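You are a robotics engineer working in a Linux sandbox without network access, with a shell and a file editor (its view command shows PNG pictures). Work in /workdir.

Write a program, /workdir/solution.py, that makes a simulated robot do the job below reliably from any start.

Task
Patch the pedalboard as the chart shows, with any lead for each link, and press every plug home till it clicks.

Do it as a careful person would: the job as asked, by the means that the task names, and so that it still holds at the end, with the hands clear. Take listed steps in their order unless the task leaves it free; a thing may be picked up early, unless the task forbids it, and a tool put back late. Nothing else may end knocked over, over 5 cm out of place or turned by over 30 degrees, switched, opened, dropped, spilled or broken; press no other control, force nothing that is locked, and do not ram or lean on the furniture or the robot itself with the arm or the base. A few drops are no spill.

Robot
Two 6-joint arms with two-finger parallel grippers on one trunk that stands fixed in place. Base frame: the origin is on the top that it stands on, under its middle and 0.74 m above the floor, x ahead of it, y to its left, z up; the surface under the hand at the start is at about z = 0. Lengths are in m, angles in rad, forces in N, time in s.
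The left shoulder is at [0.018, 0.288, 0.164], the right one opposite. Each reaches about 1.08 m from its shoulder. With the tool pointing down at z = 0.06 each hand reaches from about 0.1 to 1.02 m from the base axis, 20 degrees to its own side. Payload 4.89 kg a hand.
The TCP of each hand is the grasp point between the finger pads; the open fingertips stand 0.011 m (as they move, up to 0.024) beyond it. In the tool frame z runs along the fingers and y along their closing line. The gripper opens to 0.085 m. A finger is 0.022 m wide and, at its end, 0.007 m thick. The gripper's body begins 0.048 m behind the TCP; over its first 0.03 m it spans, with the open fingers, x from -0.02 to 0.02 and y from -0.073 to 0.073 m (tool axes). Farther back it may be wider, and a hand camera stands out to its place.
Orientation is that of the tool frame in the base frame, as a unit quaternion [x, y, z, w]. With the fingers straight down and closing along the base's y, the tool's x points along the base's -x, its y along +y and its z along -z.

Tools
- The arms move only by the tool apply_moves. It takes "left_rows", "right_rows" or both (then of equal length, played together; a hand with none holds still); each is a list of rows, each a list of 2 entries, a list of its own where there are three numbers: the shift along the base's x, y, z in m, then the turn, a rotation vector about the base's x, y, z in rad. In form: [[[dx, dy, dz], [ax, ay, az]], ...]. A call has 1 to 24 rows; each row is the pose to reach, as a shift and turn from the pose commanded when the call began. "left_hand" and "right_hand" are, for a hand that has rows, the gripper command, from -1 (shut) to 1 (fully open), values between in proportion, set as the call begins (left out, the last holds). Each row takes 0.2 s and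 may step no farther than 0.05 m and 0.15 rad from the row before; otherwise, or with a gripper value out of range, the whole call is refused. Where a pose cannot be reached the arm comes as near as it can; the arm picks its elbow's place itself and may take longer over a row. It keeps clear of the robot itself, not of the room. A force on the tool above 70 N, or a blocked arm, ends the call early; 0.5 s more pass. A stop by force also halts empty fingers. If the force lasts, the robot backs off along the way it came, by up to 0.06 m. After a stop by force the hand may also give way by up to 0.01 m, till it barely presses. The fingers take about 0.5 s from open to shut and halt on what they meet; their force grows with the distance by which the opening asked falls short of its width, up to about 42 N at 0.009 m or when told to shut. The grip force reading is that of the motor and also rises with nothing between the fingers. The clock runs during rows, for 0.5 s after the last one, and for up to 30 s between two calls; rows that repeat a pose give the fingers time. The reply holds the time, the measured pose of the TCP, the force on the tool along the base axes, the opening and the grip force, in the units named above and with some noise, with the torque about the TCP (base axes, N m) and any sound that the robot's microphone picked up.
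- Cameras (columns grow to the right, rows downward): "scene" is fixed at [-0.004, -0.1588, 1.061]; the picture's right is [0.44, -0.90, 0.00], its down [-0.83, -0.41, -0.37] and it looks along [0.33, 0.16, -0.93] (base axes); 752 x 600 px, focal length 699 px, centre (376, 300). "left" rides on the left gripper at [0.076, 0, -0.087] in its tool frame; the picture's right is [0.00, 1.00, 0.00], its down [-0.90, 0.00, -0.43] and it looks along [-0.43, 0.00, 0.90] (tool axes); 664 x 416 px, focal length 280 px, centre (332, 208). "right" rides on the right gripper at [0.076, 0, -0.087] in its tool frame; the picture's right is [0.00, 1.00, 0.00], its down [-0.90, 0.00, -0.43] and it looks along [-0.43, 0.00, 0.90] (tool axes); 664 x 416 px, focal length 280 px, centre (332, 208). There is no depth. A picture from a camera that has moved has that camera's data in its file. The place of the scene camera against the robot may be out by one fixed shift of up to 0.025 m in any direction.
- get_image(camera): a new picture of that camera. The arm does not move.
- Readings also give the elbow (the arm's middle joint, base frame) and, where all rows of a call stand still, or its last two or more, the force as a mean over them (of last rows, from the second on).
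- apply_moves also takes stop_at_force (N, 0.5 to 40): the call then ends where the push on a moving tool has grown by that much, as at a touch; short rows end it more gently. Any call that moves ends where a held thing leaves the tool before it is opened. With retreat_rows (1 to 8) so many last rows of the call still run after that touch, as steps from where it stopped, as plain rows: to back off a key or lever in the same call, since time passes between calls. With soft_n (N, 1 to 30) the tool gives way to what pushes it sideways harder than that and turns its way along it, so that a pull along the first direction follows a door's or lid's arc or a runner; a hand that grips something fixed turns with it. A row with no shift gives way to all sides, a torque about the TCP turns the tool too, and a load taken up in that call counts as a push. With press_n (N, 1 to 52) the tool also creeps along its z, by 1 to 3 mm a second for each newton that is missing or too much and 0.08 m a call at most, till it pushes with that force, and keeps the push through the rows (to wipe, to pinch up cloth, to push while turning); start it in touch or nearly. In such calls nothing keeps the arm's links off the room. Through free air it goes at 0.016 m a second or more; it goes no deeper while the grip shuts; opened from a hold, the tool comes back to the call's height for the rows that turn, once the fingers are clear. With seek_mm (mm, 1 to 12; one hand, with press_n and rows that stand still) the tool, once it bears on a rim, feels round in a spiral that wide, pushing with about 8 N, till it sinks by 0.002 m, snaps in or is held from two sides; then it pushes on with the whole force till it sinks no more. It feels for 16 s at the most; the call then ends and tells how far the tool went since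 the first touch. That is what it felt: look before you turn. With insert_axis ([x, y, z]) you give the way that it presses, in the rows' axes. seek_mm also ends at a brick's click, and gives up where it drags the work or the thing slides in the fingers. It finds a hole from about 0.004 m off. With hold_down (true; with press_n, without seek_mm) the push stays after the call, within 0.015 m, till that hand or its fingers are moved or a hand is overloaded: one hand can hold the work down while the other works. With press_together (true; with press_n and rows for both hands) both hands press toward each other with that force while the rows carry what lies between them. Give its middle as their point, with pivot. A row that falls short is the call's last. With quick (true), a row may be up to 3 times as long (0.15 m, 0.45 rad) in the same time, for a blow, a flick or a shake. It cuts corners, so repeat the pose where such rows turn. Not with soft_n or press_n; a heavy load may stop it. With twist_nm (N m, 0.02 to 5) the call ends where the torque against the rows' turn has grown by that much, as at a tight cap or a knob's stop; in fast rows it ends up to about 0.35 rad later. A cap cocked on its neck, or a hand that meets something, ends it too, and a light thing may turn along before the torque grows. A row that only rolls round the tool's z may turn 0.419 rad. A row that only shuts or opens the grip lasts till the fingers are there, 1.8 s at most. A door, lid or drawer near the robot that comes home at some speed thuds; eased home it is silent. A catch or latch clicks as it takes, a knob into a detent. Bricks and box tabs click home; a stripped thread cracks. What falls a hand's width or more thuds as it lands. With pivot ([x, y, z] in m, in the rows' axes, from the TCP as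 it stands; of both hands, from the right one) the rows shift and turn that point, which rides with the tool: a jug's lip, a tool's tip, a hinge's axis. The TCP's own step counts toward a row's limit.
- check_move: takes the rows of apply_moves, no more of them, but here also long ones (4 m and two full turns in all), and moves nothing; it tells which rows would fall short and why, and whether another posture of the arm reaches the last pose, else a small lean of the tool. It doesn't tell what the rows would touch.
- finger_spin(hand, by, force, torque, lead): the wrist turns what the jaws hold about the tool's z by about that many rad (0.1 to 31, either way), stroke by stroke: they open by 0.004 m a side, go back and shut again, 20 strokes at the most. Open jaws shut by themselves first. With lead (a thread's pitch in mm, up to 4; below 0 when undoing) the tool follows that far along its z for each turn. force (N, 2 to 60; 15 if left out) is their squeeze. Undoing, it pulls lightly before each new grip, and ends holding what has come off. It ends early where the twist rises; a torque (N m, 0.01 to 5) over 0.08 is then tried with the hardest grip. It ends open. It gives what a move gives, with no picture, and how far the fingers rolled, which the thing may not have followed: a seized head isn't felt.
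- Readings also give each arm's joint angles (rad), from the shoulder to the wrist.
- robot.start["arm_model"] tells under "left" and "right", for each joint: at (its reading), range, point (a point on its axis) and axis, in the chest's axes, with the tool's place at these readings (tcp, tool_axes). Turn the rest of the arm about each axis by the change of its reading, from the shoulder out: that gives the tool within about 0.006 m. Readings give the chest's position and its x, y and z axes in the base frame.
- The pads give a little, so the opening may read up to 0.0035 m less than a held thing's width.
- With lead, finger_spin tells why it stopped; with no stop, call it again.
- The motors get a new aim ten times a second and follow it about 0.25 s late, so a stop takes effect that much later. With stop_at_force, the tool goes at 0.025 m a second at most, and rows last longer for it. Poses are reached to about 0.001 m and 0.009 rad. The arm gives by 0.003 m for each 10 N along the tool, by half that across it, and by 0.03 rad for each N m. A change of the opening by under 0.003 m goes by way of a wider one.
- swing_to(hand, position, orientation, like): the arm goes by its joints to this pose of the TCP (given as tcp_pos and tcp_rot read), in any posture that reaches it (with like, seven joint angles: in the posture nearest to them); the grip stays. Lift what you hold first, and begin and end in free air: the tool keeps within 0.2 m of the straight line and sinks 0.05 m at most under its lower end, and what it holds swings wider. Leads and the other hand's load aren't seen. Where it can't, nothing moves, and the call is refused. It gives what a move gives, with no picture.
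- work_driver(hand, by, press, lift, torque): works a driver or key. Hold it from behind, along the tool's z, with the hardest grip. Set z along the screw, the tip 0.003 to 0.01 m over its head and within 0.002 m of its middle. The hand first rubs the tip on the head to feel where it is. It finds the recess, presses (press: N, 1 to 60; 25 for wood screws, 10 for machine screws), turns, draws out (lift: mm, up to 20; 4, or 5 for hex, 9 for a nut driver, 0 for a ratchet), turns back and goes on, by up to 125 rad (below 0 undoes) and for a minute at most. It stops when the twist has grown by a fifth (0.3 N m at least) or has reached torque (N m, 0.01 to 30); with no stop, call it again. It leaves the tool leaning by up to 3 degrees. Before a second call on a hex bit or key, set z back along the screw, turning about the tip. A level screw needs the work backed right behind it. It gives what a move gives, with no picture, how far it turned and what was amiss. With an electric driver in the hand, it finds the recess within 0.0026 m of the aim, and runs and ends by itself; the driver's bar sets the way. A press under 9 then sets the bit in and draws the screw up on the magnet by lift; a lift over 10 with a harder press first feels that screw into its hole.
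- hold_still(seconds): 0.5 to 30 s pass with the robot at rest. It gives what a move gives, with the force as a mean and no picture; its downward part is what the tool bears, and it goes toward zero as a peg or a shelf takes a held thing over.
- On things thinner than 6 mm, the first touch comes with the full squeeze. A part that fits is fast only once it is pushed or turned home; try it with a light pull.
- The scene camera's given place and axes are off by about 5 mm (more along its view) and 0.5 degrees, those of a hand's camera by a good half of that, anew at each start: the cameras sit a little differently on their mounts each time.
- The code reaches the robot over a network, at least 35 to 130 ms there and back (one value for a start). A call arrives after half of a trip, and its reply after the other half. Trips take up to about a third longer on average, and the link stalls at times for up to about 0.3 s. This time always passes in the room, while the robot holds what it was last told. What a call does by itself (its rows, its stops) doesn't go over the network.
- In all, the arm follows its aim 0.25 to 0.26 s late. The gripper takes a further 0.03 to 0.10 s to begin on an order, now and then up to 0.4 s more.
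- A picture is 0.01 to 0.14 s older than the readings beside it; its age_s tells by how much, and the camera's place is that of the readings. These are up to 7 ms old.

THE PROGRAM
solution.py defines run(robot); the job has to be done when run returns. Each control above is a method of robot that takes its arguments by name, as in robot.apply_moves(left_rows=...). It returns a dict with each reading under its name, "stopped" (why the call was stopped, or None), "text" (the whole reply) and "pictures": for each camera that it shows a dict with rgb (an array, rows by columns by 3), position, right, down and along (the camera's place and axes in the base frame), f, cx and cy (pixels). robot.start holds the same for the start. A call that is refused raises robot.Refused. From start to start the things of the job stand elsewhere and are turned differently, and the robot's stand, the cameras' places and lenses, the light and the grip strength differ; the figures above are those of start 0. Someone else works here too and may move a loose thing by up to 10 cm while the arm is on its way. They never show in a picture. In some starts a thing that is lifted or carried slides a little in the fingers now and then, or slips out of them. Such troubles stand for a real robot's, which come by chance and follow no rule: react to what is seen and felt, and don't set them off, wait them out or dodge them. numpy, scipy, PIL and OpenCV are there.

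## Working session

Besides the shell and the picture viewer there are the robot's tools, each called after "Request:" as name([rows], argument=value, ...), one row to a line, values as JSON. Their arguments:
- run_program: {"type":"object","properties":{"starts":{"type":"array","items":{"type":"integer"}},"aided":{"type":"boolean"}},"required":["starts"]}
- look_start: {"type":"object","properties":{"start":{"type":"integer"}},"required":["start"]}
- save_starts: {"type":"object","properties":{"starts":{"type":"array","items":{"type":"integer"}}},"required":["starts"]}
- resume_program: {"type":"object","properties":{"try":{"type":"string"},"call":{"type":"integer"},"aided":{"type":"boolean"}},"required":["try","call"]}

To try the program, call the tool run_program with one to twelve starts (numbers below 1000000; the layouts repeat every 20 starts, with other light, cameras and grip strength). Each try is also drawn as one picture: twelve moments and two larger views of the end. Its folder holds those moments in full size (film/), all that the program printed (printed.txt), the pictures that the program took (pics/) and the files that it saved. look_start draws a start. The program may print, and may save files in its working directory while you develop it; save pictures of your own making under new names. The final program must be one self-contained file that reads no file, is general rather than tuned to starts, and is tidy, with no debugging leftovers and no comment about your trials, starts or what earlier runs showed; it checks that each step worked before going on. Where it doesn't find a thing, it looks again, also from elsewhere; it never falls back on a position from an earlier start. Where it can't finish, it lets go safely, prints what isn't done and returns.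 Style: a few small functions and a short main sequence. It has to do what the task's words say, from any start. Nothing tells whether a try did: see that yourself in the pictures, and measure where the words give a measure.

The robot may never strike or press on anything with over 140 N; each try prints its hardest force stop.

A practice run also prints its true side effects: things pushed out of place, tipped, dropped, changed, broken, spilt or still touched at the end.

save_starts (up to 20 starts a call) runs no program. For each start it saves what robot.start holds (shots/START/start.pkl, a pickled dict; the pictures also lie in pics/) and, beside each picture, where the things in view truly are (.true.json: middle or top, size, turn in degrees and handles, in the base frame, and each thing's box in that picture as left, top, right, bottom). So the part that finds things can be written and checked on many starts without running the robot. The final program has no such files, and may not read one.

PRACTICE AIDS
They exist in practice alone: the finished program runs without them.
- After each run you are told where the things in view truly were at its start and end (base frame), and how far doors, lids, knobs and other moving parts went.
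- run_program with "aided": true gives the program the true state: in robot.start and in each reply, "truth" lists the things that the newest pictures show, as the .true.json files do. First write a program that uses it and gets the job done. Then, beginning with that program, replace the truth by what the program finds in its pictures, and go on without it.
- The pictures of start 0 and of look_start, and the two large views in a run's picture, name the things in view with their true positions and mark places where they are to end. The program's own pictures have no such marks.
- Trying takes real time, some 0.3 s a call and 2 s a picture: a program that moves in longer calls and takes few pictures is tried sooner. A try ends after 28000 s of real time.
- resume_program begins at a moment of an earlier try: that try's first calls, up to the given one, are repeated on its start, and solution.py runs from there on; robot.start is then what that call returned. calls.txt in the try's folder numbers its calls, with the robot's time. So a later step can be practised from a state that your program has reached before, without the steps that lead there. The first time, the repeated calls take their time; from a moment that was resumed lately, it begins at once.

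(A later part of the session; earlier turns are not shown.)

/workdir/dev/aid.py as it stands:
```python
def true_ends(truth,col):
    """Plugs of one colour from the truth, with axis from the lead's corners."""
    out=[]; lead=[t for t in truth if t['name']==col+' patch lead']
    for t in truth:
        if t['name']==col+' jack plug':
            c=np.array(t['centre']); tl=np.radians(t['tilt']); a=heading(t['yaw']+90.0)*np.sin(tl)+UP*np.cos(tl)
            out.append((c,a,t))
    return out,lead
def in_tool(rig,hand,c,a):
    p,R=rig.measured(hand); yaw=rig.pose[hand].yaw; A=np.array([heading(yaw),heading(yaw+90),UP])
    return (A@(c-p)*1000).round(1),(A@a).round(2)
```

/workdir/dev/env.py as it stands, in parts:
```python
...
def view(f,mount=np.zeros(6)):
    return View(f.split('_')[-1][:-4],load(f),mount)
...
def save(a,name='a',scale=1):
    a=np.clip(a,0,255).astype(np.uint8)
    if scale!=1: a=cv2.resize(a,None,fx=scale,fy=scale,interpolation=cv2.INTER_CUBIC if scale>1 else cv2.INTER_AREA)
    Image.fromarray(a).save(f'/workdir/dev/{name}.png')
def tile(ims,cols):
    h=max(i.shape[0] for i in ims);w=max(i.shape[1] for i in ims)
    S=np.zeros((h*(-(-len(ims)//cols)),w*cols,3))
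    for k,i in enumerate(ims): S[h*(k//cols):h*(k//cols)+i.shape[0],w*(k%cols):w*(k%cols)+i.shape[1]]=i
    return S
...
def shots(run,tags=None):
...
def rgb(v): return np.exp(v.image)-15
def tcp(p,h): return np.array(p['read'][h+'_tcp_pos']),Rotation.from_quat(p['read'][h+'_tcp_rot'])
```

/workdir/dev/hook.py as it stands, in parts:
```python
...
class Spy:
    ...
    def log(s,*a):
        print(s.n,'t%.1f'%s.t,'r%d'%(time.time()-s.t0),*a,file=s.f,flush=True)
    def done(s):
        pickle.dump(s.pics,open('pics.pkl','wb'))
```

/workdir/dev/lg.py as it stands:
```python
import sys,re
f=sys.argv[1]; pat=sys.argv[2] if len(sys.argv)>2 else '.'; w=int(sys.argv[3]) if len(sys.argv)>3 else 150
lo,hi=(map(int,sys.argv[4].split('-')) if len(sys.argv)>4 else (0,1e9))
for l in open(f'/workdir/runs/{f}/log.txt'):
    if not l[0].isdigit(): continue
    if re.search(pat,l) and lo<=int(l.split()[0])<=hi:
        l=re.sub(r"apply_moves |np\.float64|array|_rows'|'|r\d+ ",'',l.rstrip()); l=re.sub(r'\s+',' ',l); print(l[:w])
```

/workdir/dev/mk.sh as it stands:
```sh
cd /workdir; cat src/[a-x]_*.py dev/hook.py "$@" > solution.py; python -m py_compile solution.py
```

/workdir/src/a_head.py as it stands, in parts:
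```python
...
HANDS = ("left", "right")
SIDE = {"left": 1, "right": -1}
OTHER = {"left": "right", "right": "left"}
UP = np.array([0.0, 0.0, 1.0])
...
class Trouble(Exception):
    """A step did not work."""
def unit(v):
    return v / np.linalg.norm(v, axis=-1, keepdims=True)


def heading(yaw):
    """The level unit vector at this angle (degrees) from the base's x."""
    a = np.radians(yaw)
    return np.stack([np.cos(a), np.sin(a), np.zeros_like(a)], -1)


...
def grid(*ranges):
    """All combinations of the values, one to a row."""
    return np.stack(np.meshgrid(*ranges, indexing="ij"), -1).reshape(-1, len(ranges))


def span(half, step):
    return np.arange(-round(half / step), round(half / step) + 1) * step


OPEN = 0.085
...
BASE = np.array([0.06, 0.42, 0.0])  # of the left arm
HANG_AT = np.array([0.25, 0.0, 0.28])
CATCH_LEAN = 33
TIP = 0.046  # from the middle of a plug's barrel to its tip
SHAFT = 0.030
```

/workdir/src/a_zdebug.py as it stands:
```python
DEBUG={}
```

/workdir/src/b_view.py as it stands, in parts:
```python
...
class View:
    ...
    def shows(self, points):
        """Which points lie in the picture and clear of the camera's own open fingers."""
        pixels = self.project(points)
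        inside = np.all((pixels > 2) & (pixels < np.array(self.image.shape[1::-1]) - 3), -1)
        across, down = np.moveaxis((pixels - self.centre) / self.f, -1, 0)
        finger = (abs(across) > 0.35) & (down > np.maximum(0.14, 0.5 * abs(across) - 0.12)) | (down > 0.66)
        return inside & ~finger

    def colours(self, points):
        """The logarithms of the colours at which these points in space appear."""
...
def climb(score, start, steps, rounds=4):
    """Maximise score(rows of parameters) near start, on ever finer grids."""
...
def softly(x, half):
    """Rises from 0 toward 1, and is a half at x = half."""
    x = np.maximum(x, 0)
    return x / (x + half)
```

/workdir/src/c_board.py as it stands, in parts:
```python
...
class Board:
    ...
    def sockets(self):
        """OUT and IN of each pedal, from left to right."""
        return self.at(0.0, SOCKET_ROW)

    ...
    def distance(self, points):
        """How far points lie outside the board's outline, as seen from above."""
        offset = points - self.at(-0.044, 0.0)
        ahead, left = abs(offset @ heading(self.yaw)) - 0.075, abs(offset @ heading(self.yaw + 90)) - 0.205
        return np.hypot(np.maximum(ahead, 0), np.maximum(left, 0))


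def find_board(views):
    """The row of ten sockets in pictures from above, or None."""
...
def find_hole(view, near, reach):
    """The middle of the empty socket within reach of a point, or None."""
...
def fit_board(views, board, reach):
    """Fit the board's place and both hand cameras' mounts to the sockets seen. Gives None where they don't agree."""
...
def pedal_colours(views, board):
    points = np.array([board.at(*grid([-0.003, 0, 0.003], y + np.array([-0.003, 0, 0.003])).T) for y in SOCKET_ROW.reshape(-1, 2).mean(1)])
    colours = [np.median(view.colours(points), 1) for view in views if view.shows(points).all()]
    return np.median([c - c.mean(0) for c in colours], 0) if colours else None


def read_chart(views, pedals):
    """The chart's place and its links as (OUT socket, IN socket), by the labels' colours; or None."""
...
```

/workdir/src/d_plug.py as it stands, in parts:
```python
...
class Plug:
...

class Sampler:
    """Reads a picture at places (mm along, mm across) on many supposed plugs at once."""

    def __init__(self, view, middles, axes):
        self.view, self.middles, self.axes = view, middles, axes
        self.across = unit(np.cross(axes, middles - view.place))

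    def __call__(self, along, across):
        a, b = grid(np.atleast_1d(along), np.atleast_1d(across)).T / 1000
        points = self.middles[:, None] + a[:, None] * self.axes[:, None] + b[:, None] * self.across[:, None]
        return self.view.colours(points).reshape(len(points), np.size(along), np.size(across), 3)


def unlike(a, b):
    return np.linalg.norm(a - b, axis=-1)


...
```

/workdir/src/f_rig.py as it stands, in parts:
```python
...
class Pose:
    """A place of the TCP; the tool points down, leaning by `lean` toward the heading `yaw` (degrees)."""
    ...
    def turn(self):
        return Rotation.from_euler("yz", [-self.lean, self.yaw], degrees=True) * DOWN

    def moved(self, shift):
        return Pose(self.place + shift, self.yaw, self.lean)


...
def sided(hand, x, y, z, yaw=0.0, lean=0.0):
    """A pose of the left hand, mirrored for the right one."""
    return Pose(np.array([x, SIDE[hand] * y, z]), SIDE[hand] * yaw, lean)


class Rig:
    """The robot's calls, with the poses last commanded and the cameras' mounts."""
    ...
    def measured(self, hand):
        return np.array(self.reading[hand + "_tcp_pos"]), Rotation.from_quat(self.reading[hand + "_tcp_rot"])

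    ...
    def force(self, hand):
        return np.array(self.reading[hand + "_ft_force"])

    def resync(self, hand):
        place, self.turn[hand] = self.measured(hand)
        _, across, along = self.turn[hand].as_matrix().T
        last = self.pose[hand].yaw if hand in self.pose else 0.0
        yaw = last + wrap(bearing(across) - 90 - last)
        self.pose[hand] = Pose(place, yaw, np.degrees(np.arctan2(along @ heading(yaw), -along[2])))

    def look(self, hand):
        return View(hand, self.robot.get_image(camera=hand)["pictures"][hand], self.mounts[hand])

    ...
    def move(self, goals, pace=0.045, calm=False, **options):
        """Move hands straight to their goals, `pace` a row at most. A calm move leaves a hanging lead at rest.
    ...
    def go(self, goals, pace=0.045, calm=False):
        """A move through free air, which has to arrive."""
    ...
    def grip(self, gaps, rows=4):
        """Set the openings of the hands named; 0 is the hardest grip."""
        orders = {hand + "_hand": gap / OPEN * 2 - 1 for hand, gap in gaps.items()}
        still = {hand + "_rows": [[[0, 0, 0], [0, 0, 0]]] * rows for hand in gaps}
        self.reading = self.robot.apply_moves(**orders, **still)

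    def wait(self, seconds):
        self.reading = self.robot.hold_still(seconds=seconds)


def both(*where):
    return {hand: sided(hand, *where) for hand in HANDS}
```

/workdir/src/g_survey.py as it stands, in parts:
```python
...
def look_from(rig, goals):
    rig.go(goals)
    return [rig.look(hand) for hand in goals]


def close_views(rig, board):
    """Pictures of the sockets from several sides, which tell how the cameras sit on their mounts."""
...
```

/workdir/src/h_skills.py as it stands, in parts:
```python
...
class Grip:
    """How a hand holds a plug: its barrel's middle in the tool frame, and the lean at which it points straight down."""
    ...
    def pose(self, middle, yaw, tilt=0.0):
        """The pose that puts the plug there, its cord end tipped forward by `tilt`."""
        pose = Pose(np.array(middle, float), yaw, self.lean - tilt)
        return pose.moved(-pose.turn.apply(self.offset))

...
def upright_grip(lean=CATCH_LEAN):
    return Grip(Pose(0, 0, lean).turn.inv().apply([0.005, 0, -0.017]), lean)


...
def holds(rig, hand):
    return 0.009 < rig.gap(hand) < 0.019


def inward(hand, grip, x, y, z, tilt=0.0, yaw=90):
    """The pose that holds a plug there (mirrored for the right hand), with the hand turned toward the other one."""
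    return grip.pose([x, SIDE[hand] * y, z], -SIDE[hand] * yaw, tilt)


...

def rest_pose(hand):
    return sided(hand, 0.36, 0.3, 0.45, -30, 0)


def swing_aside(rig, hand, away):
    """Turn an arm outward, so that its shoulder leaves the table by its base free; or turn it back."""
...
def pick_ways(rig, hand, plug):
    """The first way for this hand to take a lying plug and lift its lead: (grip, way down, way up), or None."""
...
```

View /workdir/start0/pics/000_scene.png

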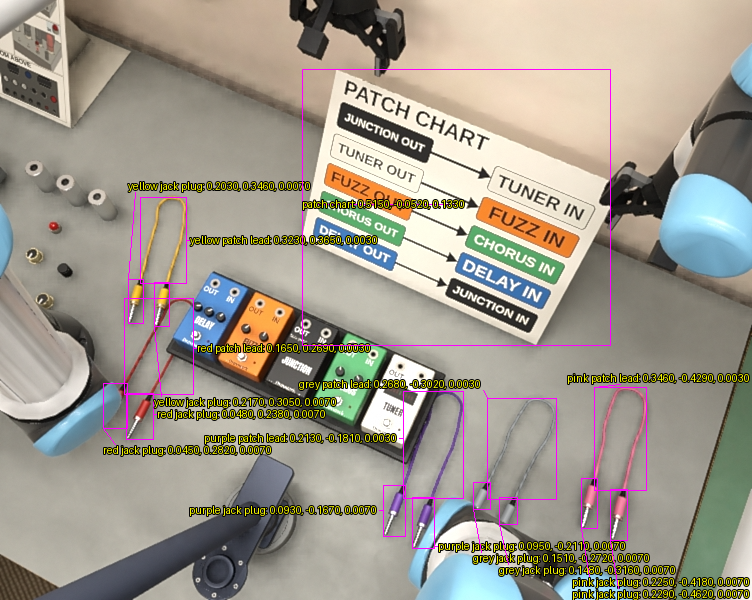

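```bash
cd /workdir && python - <<'E'
import re
s=open('src/h_skills.py').read()
a=s.index('def inward(');b=s.index('def rest_pose')
s=s[:a]+'''def facing_lead(hand, grip, back, height, tilt=0.0):
    """The pose that holds a plug `back` short of the line where leads hang, facing it."""
    yaw = -SIDE[hand] * INWARD
    return grip.pose(HANG_AT - back * heading(yaw) + height * UP, yaw, tilt)


def hang_pose(hand, grip):
    """The pose from which the lead's other plug hangs at about HANG_AT."""
    tilt = max(grip.lean + 5, 45)
    return facing_lead(hand, grip, 0.073, 0.265 + 0.0008 * tilt, tilt)


def showing_poses(hand, grip, x, z, yaw):
    """Poses in which the other hand's camera sees this hand's plug from the side, against the wall."""
    shown = grip.pose([x, SIDE[hand] * 0.02, z], -SIDE[hand] * yaw)
    sight = SIDE[hand] * (90 - yaw)
    watcher = Pose(np.array([x, SIDE[hand] * 0.02, z - 0.04]) - 0.19 * heading(sight), sight - SIDE[hand] * 28, 58)
    return {hand: shown, OTHER[hand]: watcher.moved(-watcher.turn.apply(CAMERA_AT))}


'''+s[b:]
open('src/h_skills.py','w').write(s)
s=open('src/a_head.py').read()
s=s.replace("HANG_AT = np.array([0.25, 0.0, 0.28])","HANG_AT = np.array([0.28, 0.0, 0.28])\nINWARD = 67.5\nCAMERA_AT = np.array([0.076, 0.0, -0.087])")
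open('src/a_head.py','w').write(s)
E
cat > dev/e7.py <<'E'
def run(robot):
    robot=Spy(robot); rig=Rig(robot); log=robot.log
    def see(hand,col,tag,cam=None):
        DEBUG['tag']=(tag,hand,col); rig.look(cam or hand)
        E,lead=true_ends(robot.truth,col)
        c,a,t=min(E,key=lambda e:unlike(e[0],rig.pose[hand].place-0.03*UP))
        log('   ',tag,hand[0],*in_tool(rig,hand,c,a),t['tilt'],c)
        if tag=='hover': a=a*np.sign(a[0])
        else: a=UP
        return Plug(c+a*0.009,a)
    def catch(hand,col):
        g=upright_grip(); yaw=-SIDE[hand]*INWARD; h=heading(yaw)
        rig.go({hand:facing_lead(hand,g,0.08,0.02)})
        ps=[]
        for i in range(2): ps.append(see(hand,col,'far')); time.sleep(0.5)
        m=np.mean([p.middle for p in ps],0)
        if unlike(m,HANG_AT)>0.08: raise Trouble('not hanging')
        rig.go({hand:g.pose(m-0.04*h,yaw)})
        rig.go({hand:g.pose(m+0.012*h,yaw)},pace=0.008); rig.wait(1.0)
        for i in range(3):
            p=see(hand,col,'lean'); now=rig.pose[hand]; miss=p.middle-g.plug(now.place,now.turn).middle; ahead=miss@h; side=miss@heading(yaw+90)
            if abs(ahead)<0.005 and abs(miss[2])<0.003 and abs(side)<0.022: break
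            g=upright_grip(now.lean+(ahead/0.00185 if ahead>0.004 else 0))
            rig.go({hand:g.pose(p.middle-(side if abs(side)<0.022 else 0)*heading(yaw+90),now.yaw)},pace=0.003); rig.wait(0.6)
        rig.grip({hand:0}); see(hand,col,'held')
        if not holds(rig,hand): raise Trouble('missed')
        return g
    def inspect(h,col,G):
        o=OTHER[h]
        for x,z,yaw in ((0.38,0.5,45),(0.38,0.42,40)):
            rig.go(showing_poses(h,G[h],x,z,yaw))
            p=see(h,col,'side',cam=o)
        see(h,col,'own')
        place,R=rig.measured(h); off=R.inv().apply(p.middle-place)
        G[h]=Grip(off,G[h].lean); log('grip',G[h])
    def insert(h,col,grip,socket,yaw):
        at=lambda z: grip.pose(socket+(TIP+z)*UP,yaw)
        DEBUG['tag']=('over',h,col); v=rig.look(h); hole=find_hole(v,socket,0.005); log('hole',None if hole is None else (hole-socket)*1000)
        rig.go({h:at(0.003)},pace=0.01); rig.resync(h); rig.go({h:at(0.003)})
        see(h,col,'near')
        rig.move({h:at(-0.010)},pace=0.003,stop_at_force=8)
        place,R=rig.measured(h); d1=socket[2]-grip.plug(place,R).at(-TIP)[2]; log('depth',d1,rig.force(h)); snap=False
        if d1<0.005:
            rig.reading=robot.apply_moves(**{h+'_rows':[[[0,0,0],[0,0,0]]]*3},press_n=10,seek_mm=5,insert_axis=[0,0,-1]); rig.resync(h); snap='snap' in robot.last['text']
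            place,R=rig.measured(h); d2=socket[2]-grip.plug(place,R).at(-TIP)[2]; log('depth',d2,rig.force(h),place-at(0).place); see(h,col,'sought')
        place,R=rig.measured(h)
        rig.move({h:Pose(np.r_[place[:2],at(-SHAFT-0.008).place[2]],yaw,grip.lean)},pace=0.004,stop_at_force=28)
        place,R=rig.measured(h); depth=socket[2]-grip.plug(place,R).at(-TIP)[2]
        print(col,h,snap or 'snap' in robot.last['text'],'depth %.4f %.4f'%(d1,depth),rig.force(h)); see(h,col,'home')
    try:
        rig.go({h:Pose(np.r_[rig.pose[h].place[:2],0.42]) for h in HANDS}); truth=[]
        views=[]
        for w in ((0.42,0.38,0.38,0,-15),(0.33,0.16,0.40,0,10),(0.22,0.16,0.36,0,-20)):
            views+=look_from(rig,both(*w)); truth+=robot.truth
        board=find_board(views[2:]); views+=close_views(rig,board)
        board,_=fit_board(views,board,0.009); board,rig.mounts=fit_board(views,board,0.004); log(board,rig.mounts)
        pickle.dump((board.middle,board.yaw,rig.mounts),open('calib.pkl','wb'))
        chart,links=read_chart(views[2:4],pedal_colours(views,board))
        rig.go({h:rig.pose[h].moved(0.2*UP) for h in HANDS})
        for col,link in list(zip(('grey','yellow','pink','red','purple'),links))[:NLEADS]:
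            rig.go({h:rest_pose(h) for h in HANDS})
            cands=[]
            for c,a,t in true_ends(truth,col)[0]:
                a=a*np.sign(a[0]); cands.append(Plug(c+a*0.009,a))
            if not cands: continue
            plug=max(cands,key=lambda p:min(board.distance(p.middle),0.07)-0.1*abs(p.middle[1]))
            U='left' if plug.middle[1]>0 else 'right'
            way=pick_ways(rig,U,plug); aside=way is None
            if aside:
                swing_aside(rig,U,True); U=OTHER[U]; rig.go({U:sided(U,0.33,0.0,0.42)}); way=pick_ways(rig,U,plug)
            if way is None: print('no way',col); swing_aside(rig,OTHER[U],False); continue
            L=OTHER[U]; grip,down,up=way; log(col,U,grip,down[-1])
            rig.go({U:down[0]}); rig.go({U:down[1]}); p=see(U,col,'hover'); rig.grip({U:0.035},2)
            if unlike(p.middle,plug.middle)>0.005: print('moved',p,plug)
            rig.go({U:down[2].moved(0.025*UP)}); rig.move({U:down[2]},pace=0.005,stop_at_force=10); rig.grip({U:0})
            if not holds(rig,U): raise Trouble('no pick')
            for p in up: rig.go({U:p},calm=p is not up[0])
            if aside: swing_aside(rig,L,False)
            gl=catch(L,col)
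            rig.go({U:facing_lead(U,grip,0.1,0.19,45),L:facing_lead(L,gl,0.1,0.13,15)})
            rig.go({U:facing_lead(U,grip,0.0,0.01,15),L:hang_pose(L,gl)})
            rig.grip({U:OPEN},3)
            gu=catch(U,col)
            G={U:gu,L:gl}
            rig.go({U:facing_lead(U,gu,0.09,0.1,0),L:facing_lead(L,gl,0.11,0.2,15)})
            for h in (L,U): inspect(h,col,G)
            S=dict(zip(HANDS,board.sockets[sorted(link)])); Y={h:board.yaw-SIDE[h]*15 for h in HANDS}
            for z in (0.17,0.025): rig.go({h:G[h].pose(S[h]+(TIP+z)*UP,Y[h]) for h in HANDS},pace=0.03)
            for h in HANDS: insert(h,col,G[h],S[h],Y[h])
            rig.grip({h:0.025 for h in HANDS},3)
            rig.go({h:rig.pose[h].moved(-0.06*rig.pose[h].turn.apply(UP)) for h in HANDS},pace=0.015)
            rig.go({h:rig.pose[h].moved([-0.02,0,0.2]) for h in HANDS}); rig.grip({h:OPEN for h in HANDS},1)
            DEBUG['tag']=('after',None,col); robot.get_image(camera='scene')
    except Trouble as e: print('TROUBLE',e)
    finally: robot.done()
NLEADS=2
E
sh dev/mk.sh dev/aid.py dev/e7.py
```

```text
(no output)
```

Request:
run_program(starts=[8,2], aided=true)

```text
start 8: the program ran to its end; ended at 200 s after 173 calls; force stops 0; side effects: none; picture: runs/019_start8/film.png
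truly, at the start (base frame, m): red patch lead middle [0.504, 0.5, 0.003]; red jack plug middle [0.385, 0.471, 0.007], turned -63.0 degrees; red jack plug middle [0.405, 0.432, 0.007], turned -63.0 degrees; yellow patch lead middle [0.42, 0.329, 0.003]; yellow jack plug middle [0.308, 0.375, 0.007], turned -102.0 degrees; yellow jack plug middle [0.299, 0.332, 0.007], turned -102.0 degrees; purple patch lead middle [0.335, -0.13, 0.003]; purple jack plug middle [0.215, -0.112, 0.007], turned -90.0 degrees; purple jack plug middle [0.217, -0.156, 0.007], turned -88.0 degrees; grey patch lead middle [0.425, -0.255, 0.003]; grey jack plug middle [0.306, -0.235, 0.007], turned -89.0 degrees; grey jack plug middle [0.307, -0.279, 0.007], turned -89.0 degrees; pink patch lead middle [0.304, -0.365, 0.003]; pink jack plug middle [0.192, -0.318, 0.007], turned -102.0 degrees; pink jack plug middle [0.183, -0.361, 0.007], turned -102.0 degrees; patch chart middle [0.656, 0.173, 0.133], turned -94.0 degrees
truly, at the end (base frame, m): red patch lead middle [0.504, 0.5, 0.003]; red jack plug middle [0.385, 0.471, 0.007], turned -63.0 degrees; red jack plug middle [0.405, 0.432, 0.007], turned -63.0 degrees; yellow patch lead middle [0.501, 0.102, 0.146]; yellow jack plug middle [0.467, 0.21, 0.071], turned -171.0 degrees; yellow jack plug middle [0.443, 0.012, 0.071], turned -49.0 degrees; purple patch lead middle [0.335, -0.13, 0.003]; purple jack plug middle [0.215, -0.112, 0.007], turned -90.0 degrees; purple jack plug middle [0.217, -0.156, 0.007], turned -88.0 degrees; grey patch lead middle [0.439, 0.156, 0.136]; grey jack plug middle [0.448, 0.055, 0.071], turned 12.0 degrees; grey jack plug middle [0.472, 0.244, 0.071], turned -167.0 degrees; pink jack plug middle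 [0.183, -0.361, 0.007], turned -102.0 degrees; pedalboard middle [0.407, 0.077, 0.039], turned -97.0 degrees; patch chart middle [0.656, 0.173, 0.133], turned -94.0 degrees; valve shield middle [0.47, 0.526, 0.029], turned -90.0 degrees
grey left True depth 0.0098 0.0300 [-1.  -1.7 19.1]
grey right True depth 0.0091 0.0302 [-1.7 -2.  15.6]
yellow left True depth 0.0093 0.0299 [-1.6  0.3 19.3]
yellow right True depth 0.0095 0.0305 [-0.8 -3.1 15.9]

start 2: the program ran to its end; ended at 188 s after 166 calls; force stops 0; side effects: none; picture: runs/019_start2/film.png
truly, at the start (base frame, m): red patch lead middle [0.307, 0.384, 0.003]; red jack plug middle [0.221, 0.469, 0.007], turned -124.0 degrees; red jack plug middle [0.196, 0.433, 0.007], turned -124.0 degrees; yellow patch lead middle [0.311, 0.3, 0.003]; purple patch lead middle [0.526, -0.154, 0.003]; purple jack plug middle [0.405, -0.157, 0.007], turned -78.0 degrees; purple jack plug middle [0.414, -0.2, 0.007], turned -78.0 degrees; grey patch lead middle [0.364, -0.136, 0.003]; grey jack plug middle [0.243, -0.156, 0.007], turned -72.0 degrees; grey jack plug middle [0.26, -0.197, 0.007], turned -68.0 degrees; pink patch lead middle [0.523, -0.337, 0.003]; pink jack plug middle [0.402, -0.351, 0.007], turned -73.0 degrees; pink jack plug middle [0.415, -0.393, 0.007], turned -73.0 degrees; patch chart middle [0.655, 0.2, 0.133], turned -88.0 degrees; pedalboard middle [0.402, 0.094, 0.039], turned -83.0 degrees; valve shield middle [0.47, 0.526, 0.029], turned -90.0 degrees
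truly, at the end (base frame, m): red patch lead middle [0.307, 0.384, 0.003]; red jack plug middle [0.221, 0.469, 0.007], turned -124.0 degrees; red jack plug middle [0.196, 0.433, 0.007], turned -124.0 degrees; yellow patch lead middle [0.433, 0.14, 0.173]; yellow jack plug middle [0.453, 0.039, 0.071], turned 0.0 degrees; yellow jack plug middle [0.428, 0.238, 0.071], turned 170.0 degrees; purple patch lead middle [0.526, -0.153, 0.003]; purple jack plug middle [0.414, -0.2, 0.007], turned -78.0 degrees; grey patch lead middle [0.414, 0.17, 0.163]; grey jack plug middle [0.448, 0.083, 0.071], turned 30.0 degrees; grey jack plug middle [0.424, 0.272, 0.071], turned -157.0 degrees; pink patch lead middle [0.523, -0.337, 0.003]; pink jack plug middle [0.402, -0.351, 0.007], turned -73.0 degrees; pink jack plug middle [0.415, -0.393, 0.007], turned -73.0 degrees; pedalboard middle [0.402, 0.094, 0.039], turned -83.0 degrees; patch chart middle [0.655, 0.2, 0.133], turned -88.0 degrees
grey left True depth 0.0112 0.0299 [ 0.6 -2.8  1.9]
grey right True depth 0.0093 0.0295 [ 1.6 -0.4 17.9]
yellow left True depth 0.0002 0.0296 [-0.3  0.1 22.4]
yellow right True depth 0.0090 0.0298 [ 0.2 -0.8 14.2]
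```

```bash
cd /workdir; for r in 019_start8 019_start2; do python dev/lg.py $r ' (far|lean|held|side|sought) [lr]|depth|press_n' 130 | awk '!s[$3 $4 $5 $6 $7]++' | cut -d' ' -f1,3-; done
```

```text
41 far l [ 85.8 21.6 -42.3] [ 0.03 -0.05 1. ] 3 [0.3 0.007 0.274]
42 far l [ 83.1 2.1 -44.3] [ 0.02 -0.03 1. ] 2 [0.281 0.002 0.272]
46 lean l [ -2.5 -17.3 -26.3] [ 0.04 -0.06 1. ] 4 [ 0.276 -0.006 0.272]
49 lean l [ -0.6 -14. -26.1] [ 0.02 -0.03 1. ] 2 [0.277 0. 0.272]
52 lean l [ 5.7 -13.1 -26.1] [ 0.02 -0.03 1. ] 2 [0.278 0. 0.272]
54 held l [ 7. 0.5 -25.1] [ 0.03 -0.04 1. ] 3 [0.291 0.004 0.273]
59 far r [ 85.4 6. -36.8] [0.02 0.22 0.97] 13 [0.275 0.002 0.281]
64 lean r [ 11.1 0.9 -27.5] [0. 0.22 0.97] 13 [0.281 0.019 0.279]
67 lean r [ 9.8 0.7 -27.3] [0. 0.22 0.97] 13 [0.283 0.023 0.278]
69 held r [ 10.2 -0.2 -27.2] [-0. 0.02 1. ] 1 [0.284 0.023 0.278]
72 side l [ 6.8 0.4 -25. ] [ 0.03 -0.04 1. ] 3 [0.381 0.02 0.492]
74 side l [ 6.2 0.1 -25.5] [ 0.03 -0.04 1. ] 3 [0.381 0.02 0.412]
77 side r [ 9.9 0.1 -27.1] [-0. 0.02 1. ] 1 [ 0.384 -0.017 0.49 ]
79 side r [ 10.5 0.3 -27.2] [-0. 0.02 1. ] 1 [ 0.384 -0.017 0.41 ]
87 depth 0.009827547338922452 [-1. 1.8 2.1]
94 depth 0.009115581653057231 [-0.3 -0.4 -0.6]
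116 far r [103.9 -20.9 -48. ] [0.07 0.05 1. ] 5 [0.306 0.009 0.268]
117 far r [ 56.3 15.6 -46. ] [0.09 0.05 0.99] 6 [ 0.254 -0.021 0.27 ]
121 lean r [ -1.6 1.3 -28.6] [0.04 0.03 1. ] 3 [ 0.281 -0.001 0.266]
124 lean r [ 0.5 3.1 -26. ] [0.03 0.02 1. ] 2 [ 0.277 -0.004 0.266]
126 held r [ 2.1 -0.6 -26. ] [0.01 0.01 1. ] 1 [ 0.281 -0.004 0.266]
131 far l [ 83.1 -5.6 -43.5] [ 0.09 -0.21 0.97] 13 [0.273 0. 0.273]
136 lean l [ -6.4 0.6 -25.5] [ 0.09 -0.21 0.97] 13 [0.273 0. 0.273]
139 lean l [ 5.1 0.4 -25. ] [ 0.09 -0.21 0.97] 13 [0.273 0. 0.273]
141 held l [ 6.1 -0.1 -26. ] [ 0.03 -0.06 1. ] 4 [ 0.273 -0.001 0.272]
144 side r [ 2.2 -0.1 -25.6] [0.01 0.01 1. ] 1 [ 0.378 -0.023 0.491]
146 side r [ 2.2 -0.4 -26.5] [0.01 0.01 1. ] 1 [ 0.378 -0.023 0.41 ]
149 side l [ 5.4 0.1 -26.7] [ 0.03 -0.04 1. ] 3 [0.38 0.02 0.49]
151 side l [ 5.6 -0.3 -26.2] [ 0.03 -0.04 1. ] 3 [0.38 0.019 0.41 ]
159 depth 0.009296706645767969 [-4.3 1.9 2.9]
166 depth 0.009474515524002317 [ 1.8 -0.9 1. ]
41 far l [110. -6.2 -41.8] [ 0.05 -0.11 0.99] 7 [ 0.284 -0.023 0.272]
42 far l [ 63.6 15. -39.8] [ 0.02 -0.03 1. ] 2 [0.286 0.028 0.274]
46 lean l [ 9.4 3.3 -30.5] [ 0.01 -0.01 1. ] 1 [ 0.293 -0.011 0.271]
48 held l [ 10.1 -0.2 -30.4] [ 0.02 -0.03 1. ] 2 [ 0.29 -0.013 0.271]
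53 far r [ 84.4 3.6 -43.9] [0.02 0.22 0.97] 13 [0.276 0.003 0.272]
58 lean r [ 12.7 0.1 -26.4] [-0.01 0.22 0.97] 13 [0.283 0.024 0.27 ]
61 lean r [ 8.1 1. -26.1] [-0.01 0.22 0.97] 13 [0.284 0.027 0.271]
63 held r [ 8.4 0.1 -27.9] [0. 0. 1.] 0 [0.285 0.027 0.269]
66 side l [ 10.7 0.2 -32.1] [ 0.01 -0.01 1. ] 1 [0.384 0.015 0.485]
68 side l [ 10.8 -0.2 -32.8] [ 0.01 -0.01 1. ] 1 [0.385 0.018 0.403]
71 side r [ 8.3 0.2 -27.7] [0. 0. 1.] 0 [ 0.383 -0.018 0.49 ]
73 side r [ 8.7 0.4 -28.2] [0. 0. 1.] 0 [ 0.384 -0.017 0.408]
81 depth 0.011228535990378867 [ 1.2 -1.3 3.4]
88 depth 0.009308796395449556 [4.1 2.8 1.8]
110 far r [ 89. -27.3 -45.4] [0.01 0.03 1. ] 2 [ 0.308 -0.009 0.271]
111 far r [ 92.4 14.1 -49.4] [0.03 0.08 1. ] 5 [0.271 0.01 0.267]
115 lean r [ 10.7 2.2 -29. ] [0.01 0.02 1. ] 1 [0.294 0.018 0.268]
118 lean r [ 7.4 3.4 -29.7] [0.01 0.03 1. ] 2 [0.294 0.021 0.267]
120 held r [ 7.6 0.2 -29.6] [0.01 0.03 1. ] 2 [0.297 0.02 0.267]
125 far l [ 85.5 -14.4 -41.5] [ 0.03 -0.24 0.97] 14 [ 0.269 -0.008 0.276]
130 lean l [ 7. 0.6 -29.3] [ 0.01 -0.24 0.97] 14 [ 0.274 -0.021 0.274]
132 held l [ 11. -0. -30.3] [-0. -0.05 1. ] 3 [ 0.275 -0.025 0.273]
135 side r [ 8.3 -0.1 -29.5] [0.01 0.03 1. ] 2 [ 0.382 -0.017 0.49 ]
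137 side r [ 8.6 -0.2 -29.5] [0.02 0.05 1. ] 3 [ 0.384 -0.015 0.407]
140 side l [ 10.6 -0.1 -30.1] [-0. -0.05 1. ] 3 [0.383 0.016 0.488]
142 side l [ 11.1 0.4 -29.6] [-0. -0.05 1. ] 3 [0.384 0.016 0.405]
150 depth 0.00018745313961945897 [ 0.3 -0.2 0. ]
151 {left: 3, press_n: 10, seek_mm: 5, insert_axis: [0, 0, -1]} stopped in row 3 (left hand): it sank and bears again, or i
151 depth 0.018227639966287026 [0.6 0. 0.7] [ 0.0006 0.0011 -0.0182]
152 sought l [ 10.5 -0.2 -29.9] [-0. -0.02 1. ] 1 [0.428 0.238 0.082]
159 depth 0.008987237731893527 [-0.1 0.4 0.3]
```

```bash
cd /workdir && cat > dev/t11.py <<'E'
exec(open('/workdir/dev/env.py').read())
S=shots('019_start8',['side'])[:4]
save(tile([rgb(p['view']) for p in S],2))
E
python dev/t11.py
```

```text
(no output)
```

View /workdir/dev/a.png

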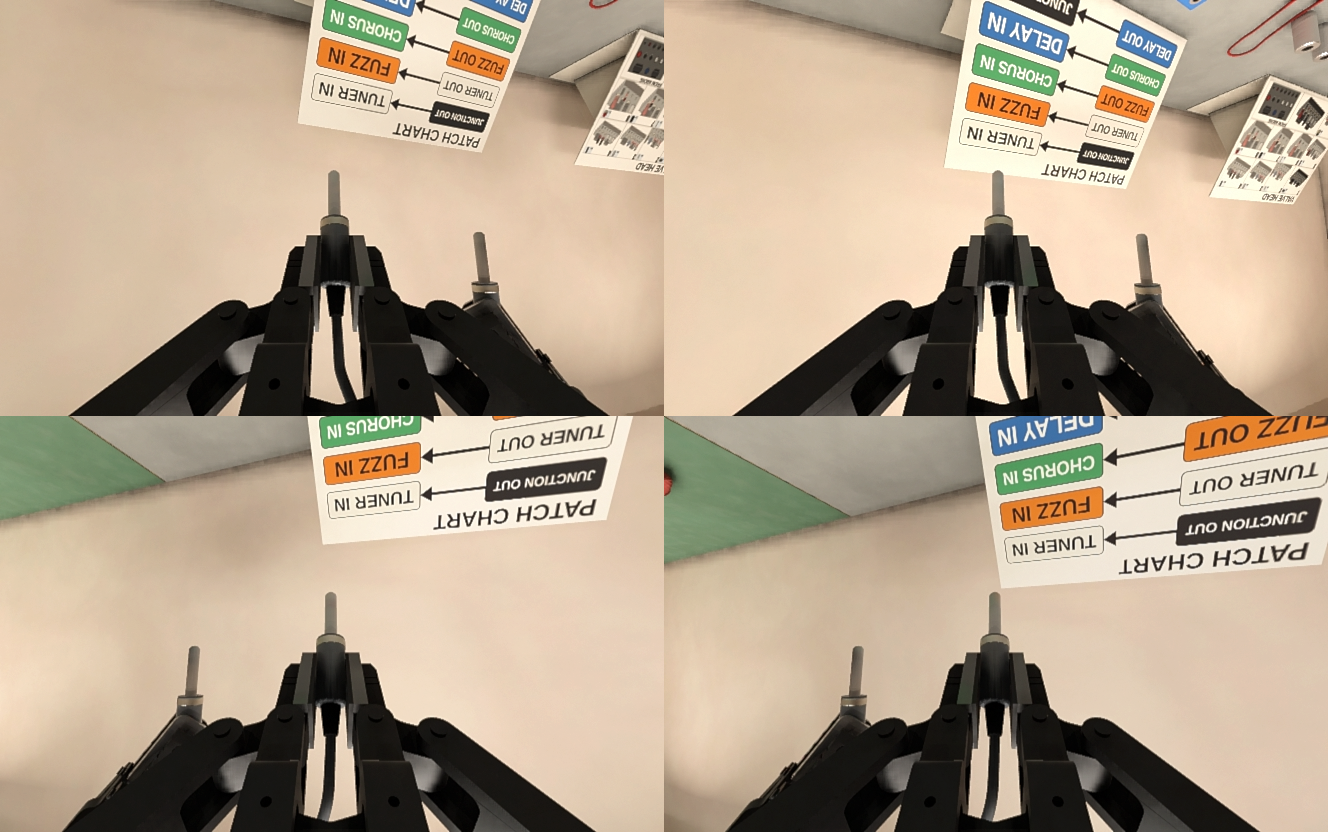

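```bash
cd /workdir && cat > dev/t11.py <<'E'
exec(open('/workdir/dev/env.py').read())
ims=[]
for r in ('019_start8','019_start2'):
    S=shots(r,['far','lean']); seen=set()
    for p in S:
        if p['tag'] in seen: continue
        seen.add(p['tag']); ims.append(rgb(p['view'])[100:,232:432])
save(tile(ims,8))
E
python dev/t11.py
```

```text
(no output)
```

View /workdir/dev/a.png

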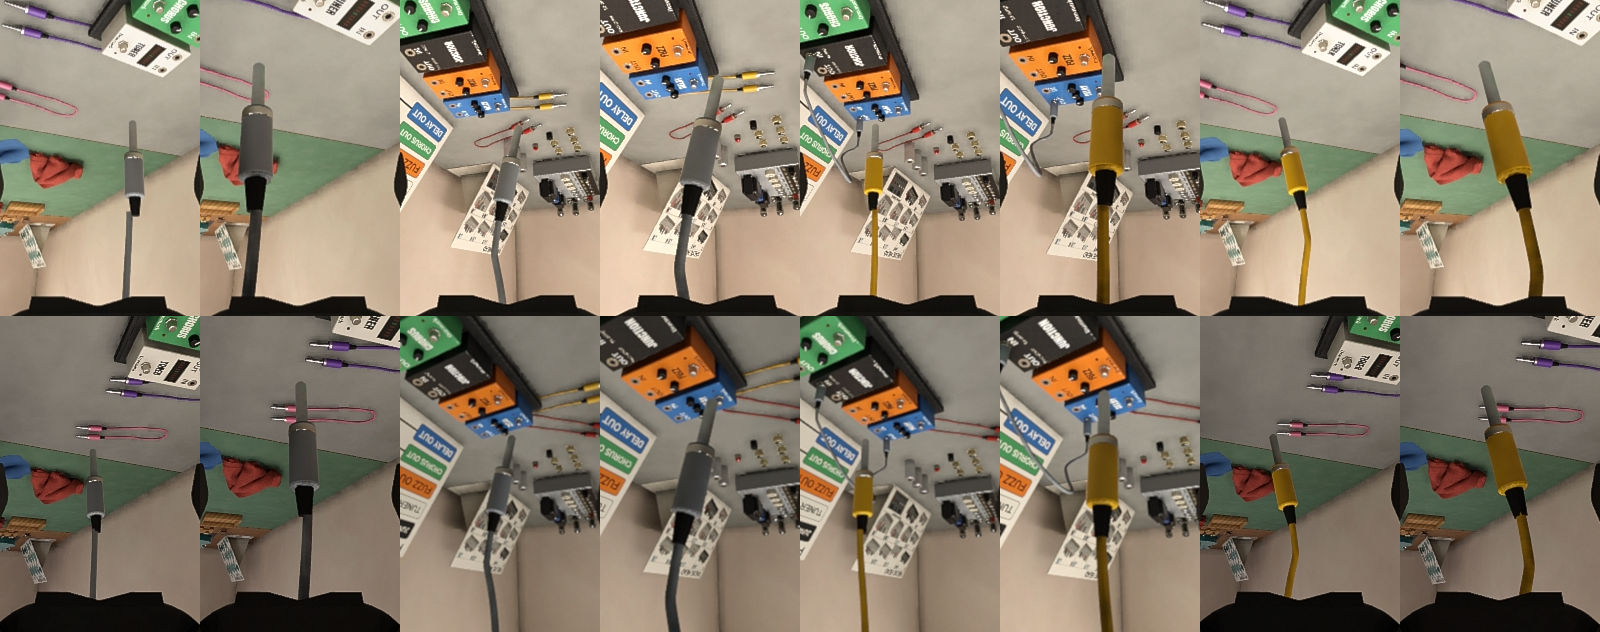

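```bash
cd /workdir && cat >> dev/env.py <<'E'
def true_plug(p):
    """centre and unsigned axis of the tagged plug"""
    _,hand,col=p['tag']; place,R=tcp(p,hand)
    c,a,t=min(true_ends(p['truth'],col)[0],key=lambda e:unlike(e[0],place-0.03*UP))
    return c,a
def rectify(v,m,a,s=5,lo=-52,hi=36,w=16):
    al=np.arange(lo*s,hi*s)/s; ac=np.arange(-w*s,w*s)/s
    return np.exp(Sampler(v,m[None],a[None])(al,ac)[0])-15
E
cat > dev/t11.py <<'E'
exec(open('/workdir/dev/env.py').read())
ims=[]
for r,tags in (('019_start8',['side']),('019_start8',['lean']),('019_start2',['lean'])):
    S=shots(r,tags); seen=set()
    for p in S[::-1]:
        c,a=true_plug(p)
        if p['tag'] in seen or a[2]<0.995: continue
        seen.add(p['tag']); im=rectify(p['view'],c+0.009*UP,UP,6)
        for al in (-46,-16,16,28): im[(al+52)*6,::4]=[0,255,255]
        for ac in (-7,7): im[::4,(ac+16)*6]=[0,255,255]
        ims.append(im*1.2)
save(tile(ims,8))
E
python dev/t11.py
```

```text
(no output)
```

View /workdir/dev/a.png

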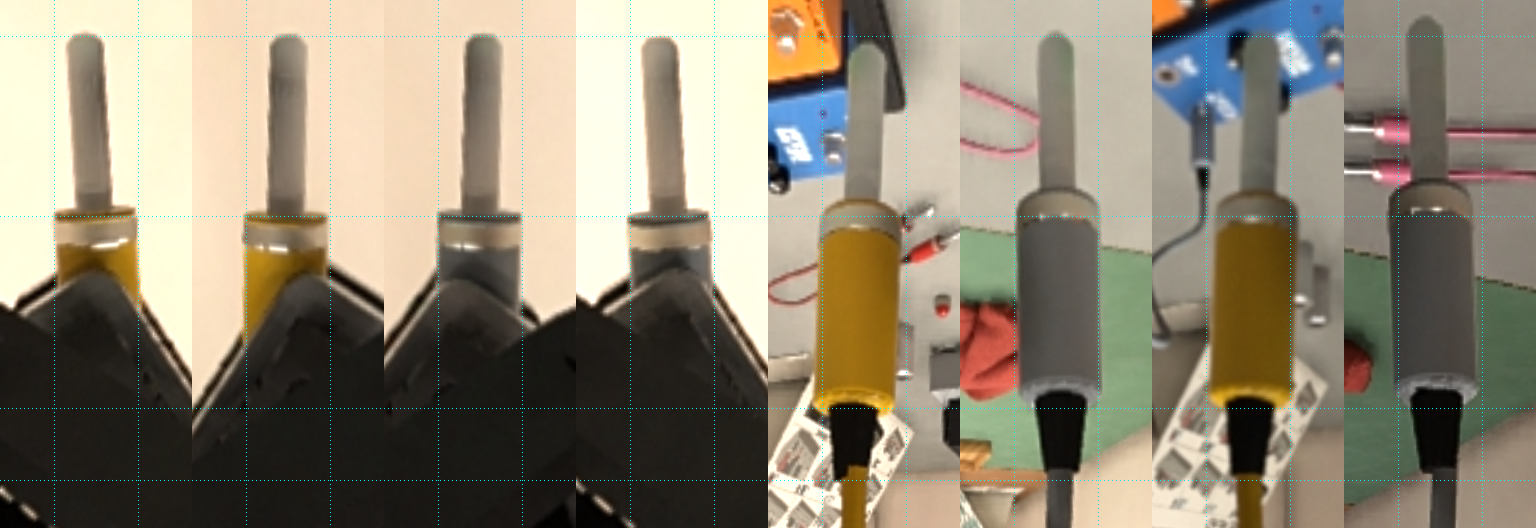

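```bash
cd /workdir && python - <<'E'
s=open('src/d_plug.py').read()
a=s.index('class Sampler');b=s.index('def unlike')
s=s[:a]+'''class Sampler:
    """Reads a picture on many supposed plugs at once, at places in mm: along, across and toward the camera."""

    def __init__(self, view, middles, axes):
        across = unit(np.cross(axes, middles - view.place))
        self.view, self.middles, self.frames = view, middles, np.stack([axes, across, np.cross(axes, across)], 1)

    def at(self, places):
        return self.view.colours(self.middles[:, None] + places / 1000 @ self.frames)

    def __call__(self, along, across):
        return self.at(grid(np.atleast_1d(along), np.atleast_1d(across), [0])).reshape(-1, np.size(along), np.size(across), 3)


'''+s[b:]
s+='''def flanks(alongs, radii):
    """Points (along, across, toward) on both sides of a round part, each with the way across its edge."""
    return [(a, side * r, 0, 0, side, 0) for a, r in np.broadcast(alongs, radii) for side in (1, -1)]


def rim(along, radius, acrosses):
    return [(along, b, np.sqrt(radius ** 2 - b ** 2), -1, 0, 0) for b in acrosses]


SHAFT_OUTLINE = np.array(flanks(np.arange(-42, -21, 3), 3.17) + rim(-46, 1.2, [-1.2, -0.4, 0.4, 1.2])
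                         + rim(-16, 6.8, [-5.5, -4.8, 4.8, 5.5]) + flanks([-14.5, -12.5], 7))
WHOLE_OUTLINE = np.array([*SHAFT_OUTLINE, *flanks(np.arange(-10, 15, 2), 6.8), *flanks([19, 22, 25], [4.1, 3.7, 3.3]),
                          *rim(16, 4.5, [-3, -1, 1, 3]), *rim(27.7, 2.2, [-1, 1]), *rim(-11, 7, [-3, 0, 3])])


def outline_score(view, middles, axes, outline, reach):
    """How much the colour changes across the outline, within `reach` mm to each side; from 0 to 1."""
    read = Sampler(view, middles, axes)
    inner, outer = (np.exp(read.at(outline[:, :3] + side * reach * outline[:, 3:])) for side in (-1, 1))
    return softly(unlike(inner, outer), 30).mean(1)


def hanging_score(view, middles, axes):
    """How much the picture shows a smooth barrel under a black boot, whatever is behind them."""
    read = Sampler(view, middles, axes)
    barrel = [-9, -5, -1, 3, 7]
    core = read(barrel, [-4, 0, 4])
    rough = unlike(core, core.mean(1, keepdims=True)).mean((1, 2)) + 0.3 * unlike(core[:, :, 1], core.mean(2)).mean(1)
    sides = unlike(read(barrel, [-5, 5]), read(barrel, [-9, 9])).mean(1).min(1)
    black = read([17, 20, 24], 0).max(-1).max((1, 2))
    beside = read([20, 23, 26], [-7, 7]).max(-1).mean(1).min(1) - black
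    ends = np.c_[core.max(-1).mean((1, 2)), read(31, 0).max((1, 2, 3))] - black[:, None]
    return (softly(sides, 0.1) * softly(beside, 0.3) * softly(ends, 0.3).prod(1) / (1 + (rough / 0.15) ** 2)) ** 0.5


def hanging_plug(view, near, reach):
    """The plug that hangs tip down within reach of a point, or None."""
    sight = unit(near - view.place)
    across = unit(np.cross(UP, sight))
    frame = np.array([across, np.cross(sight, across), sight])

    def plugs(p):
        """From rows of (across, up, distance, sideways tilt), where the first two are as seen at the near point."""
        middles = view.place + (near + p[:, :2] @ frame[:2] - view.place) * (1 + p[:, 2:3])
        return middles, unit(UP + p[:, 3:] * across)

    def rough(p):
        return hanging_score(view, *plugs(p))

    places = grid(span(reach, 0.002), span(reach, 0.003), [0.0], [0.0])
    boots = Sampler(view, *plugs(places))([19, 22], 0).max((1, 2, 3))
    places = places[(boots < np.percentile(boots, 35)) & view.shows(plugs(places)[0] + 0.025 * UP)]
    guesses = (places[:, None] + grid([0], [0], [-0.25, 0, 0.25], span(0.6, 0.15))).reshape(-1, 4)
    guesses[:, 0] -= 0.02 * guesses[:, 3] / (1 + guesses[:, 2])
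    scores = np.concatenate([rough(part) for part in np.array_split(guesses, 10)])
    found = []
    for p in guesses[np.argsort(-scores)[:6]]:
        p, score = climb(rough, p, [0.001, 0.001, 0.06, 0.06], 2)
        for width in (1.5, 0.7):
            p, edges = climb(lambda p: outline_score(view, *plugs(p), WHOLE_OUTLINE, width), p, np.array([0.0005, 0.0007, 0.025, 0.025]) * width, 2)
        found.append(Plug(*[part[0] for part in plugs(p[None])], np.sqrt(edges * rough(p[None])[0])))
    return max(found, key=lambda plug: plug.score)
'''
open('src/d_plug.py','w').write(s)
E
cat > dev/t12.py <<'E'
exec(open('/workdir/dev/env.py').read())
rng=np.random.default_rng(0); E={'far':[],'lean':[]}
for r in sys.argv[1:]:
    for p in shots(r,['far','lean']):
        c,a=true_plug(p); tag,hand,col=p['tag']; place,R=tcp(p,hand); v=p['view']
        if tag=='far': near=np.array([0.25 if r<'019' else 0.28,0,0.28]); reach=0.06
        else: near=place+R.apply(upright_grip().offset); reach=0.04
        t=time.time(); g=hanging_plug(v,near,reach); t=time.time()-t
        e=g.at(-0.009)-c; h=unit(R.apply(UP)*[1,1,0]); e=np.array([e@h,e@np.cross(UP,h),e[2]])*1000
        E[tag].append(np.r_[e,g.score,t])
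        if np.linalg.norm(e)>(14 if tag=='far' else 5) or g.score<0.5: print(r,p['n'],p['tag'],e.round(1),'s%.2f'%g.score,'tilt',a.round(2),g.axis.round(2))
for k,e in E.items(): e=np.array(e); print(k,len(e),'median',np.median(e,0).round(2),'p10',np.percentile(e,10,0).round(2),'p90',np.percentile(e,90,0).round(2))
E
export OMP_NUM_THREADS=1 OPENBLAS_NUM_THREADS=1; python dev/t12.py 019_start8 019_start2 018_start8 018_start0
```

```text
018_start8 53 ('far', 'right', 'grey') [14.6  0.  -7.6] s0.63 tilt [-0.05  0.24  0.97] [0.04 0.   1.  ]
018_start8 54 ('far', 'right', 'grey') [17.2 -0.  -8.9] s0.63 tilt [-0.05  0.24  0.97] [0.05 0.   1.  ]
018_start8 58 ('lean', 'right', 'grey') [11.6 -0.4 -7. ] s0.61 tilt [-0.05  0.27  0.96] [0.04 0.   1.  ]
018_start8 61 ('lean', 'right', 'grey') [ 8.   0.6 -5. ] s0.64 tilt [-0.03  0.24  0.97] [0.01 0.   1.  ]
018_start8 64 ('lean', 'right', 'grey') [ 8.   0.  -5.1] s0.64 tilt [-0.04  0.25  0.97] [0.02 0.   1.  ]
018_start8 133 ('far', 'left', 'yellow') [12.6 -0.9 -7.6] s0.68 tilt [ 0.06 -0.23  0.97] [-0.05  0.    1.  ]
018_start8 134 ('far', 'left', 'yellow') [13.9 -0.8 -8.1] s0.67 tilt [ 0.06 -0.23  0.97] [-0.04  0.    1.  ]
018_start8 138 ('lean', 'left', 'yellow') [11.9 -0.  -7.1] s0.70 tilt [ 0.05 -0.24  0.97] [-0.04  0.    1.  ]
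018_start8 141 ('lean', 'left', 'yellow') [ 6.8  0.  -5.1] s0.70 tilt [ 0.04 -0.22  0.97] [-0.01  0.    1.  ]
018_start8 195 ('lean', 'left', 'purple') [ 6.  -0.6 -2.5] s0.71 tilt [-0.01 -0.03  1.  ] [0.01 0.   1.  ]
018_start8 202 ('far', 'right', 'purple') [14.9  0.2 -8.8] s0.65 tilt [-0.06  0.23  0.97] [0.05 0.   1.  ]
018_start8 203 ('far', 'right', 'purple') [14.6  0.3 -8.7] s0.65 tilt [-0.06  0.23  0.97] [0.05 0.   1.  ]
018_start8 207 ('lean', 'right', 'purple') [ 5.4 -0.2 -4.6] s0.64 tilt [-0.07  0.27  0.96] [0.05 0.   1.  ]
018_start8 277 ('far', 'left', 'red') [12.9 -0.2 -6.8] s0.69 tilt [-0.09 -0.22  0.97] [ 0.13 -0.    0.99]
018_start8 278 ('far', 'left', 'red') [15.4 -0.  -7.8] s0.68 tilt [-0.09 -0.22  0.97] [ 0.12 -0.    0.99]
018_start8 282 ('lean', 'left', 'red') [ 8.4 -0.8 -5.6] s0.70 tilt [-0.1  -0.24  0.97] [ 0.14 -0.    0.99]
018_start8 343 ('lean', 'left', 'pink') [ 5.7 -1.1 -3.4] s0.72 tilt [-0.02 -0.05  1.  ] [0.01 0.   1.  ]
018_start8 350 ('far', 'right', 'pink') [ 70.5   1.4 -32.6] s0.51 tilt [-0.25  0.53  0.81] [0.28 0.   0.96]
018_start8 351 ('far', 'right', 'pink') [ 66.3   1.6 -31.4] s0.51 tilt [-0.25  0.53  0.81] [0.27 0.   0.96]
018_start8 355 ('lean', 'right', 'pink') [ 19.   -1.  -20.1] s0.38 tilt [-0.14  0.59  0.8 ] [0.08 0.   1.  ]
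018_start8 358 ('lean', 'right', 'pink') [  9.2   0.5 -12. ] s0.42 tilt [-0.15  0.58  0.8 ] [0.03 0.   1.  ]
018_start8 361 ('lean', 'right', 'pink') [-1.8 -0.1 -9.8] s0.38 tilt [-0.18  0.58  0.8 ] [0.07 0.   1.  ]
018_start0 57 ('far', 'right', 'grey') [ 45.9   1.  -23.4] s0.51 tilt [-0.18  0.5   0.85] [0.12 0.   0.99]
018_start0 58 ('far', 'right', 'grey') [ 48.5   1.3 -24.4] s0.51 tilt [-0.18  0.5   0.85] [0.12 0.   0.99]
018_start0 62 ('lean', 'right', 'grey') [ 20.3  -0.6 -16.7] s0.50 tilt [-0.1   0.52  0.85] [ 0.02 -0.    1.  ]
018_start0 65 ('lean', 'right', 'grey') [-2.1 -0.5 -2.4] s0.20 tilt [-0.12  0.52  0.85] [ 0.01 -0.    1.  ]
018_start0 68 ('lean', 'right', 'grey') [ 1.2 -0.4 -2.9] s0.33 tilt [-0.1   0.52  0.85] [ 0.02 -0.    1.  ]
far 40 median [ 4.57 -0.02 -1.92  0.67  0.54] p10 [ -0.75  -1.8  -10.38   0.57   0.44] p90 [20.09  2.65 -0.25  0.72  0.62]
lean 39 median [ 2.28  0.02 -2.01  0.69  0.38] p10 [-1.38 -1.04 -7.67  0.42  0.31] p90 [ 9.71  1.08 -0.79  0.73  0.44]
```

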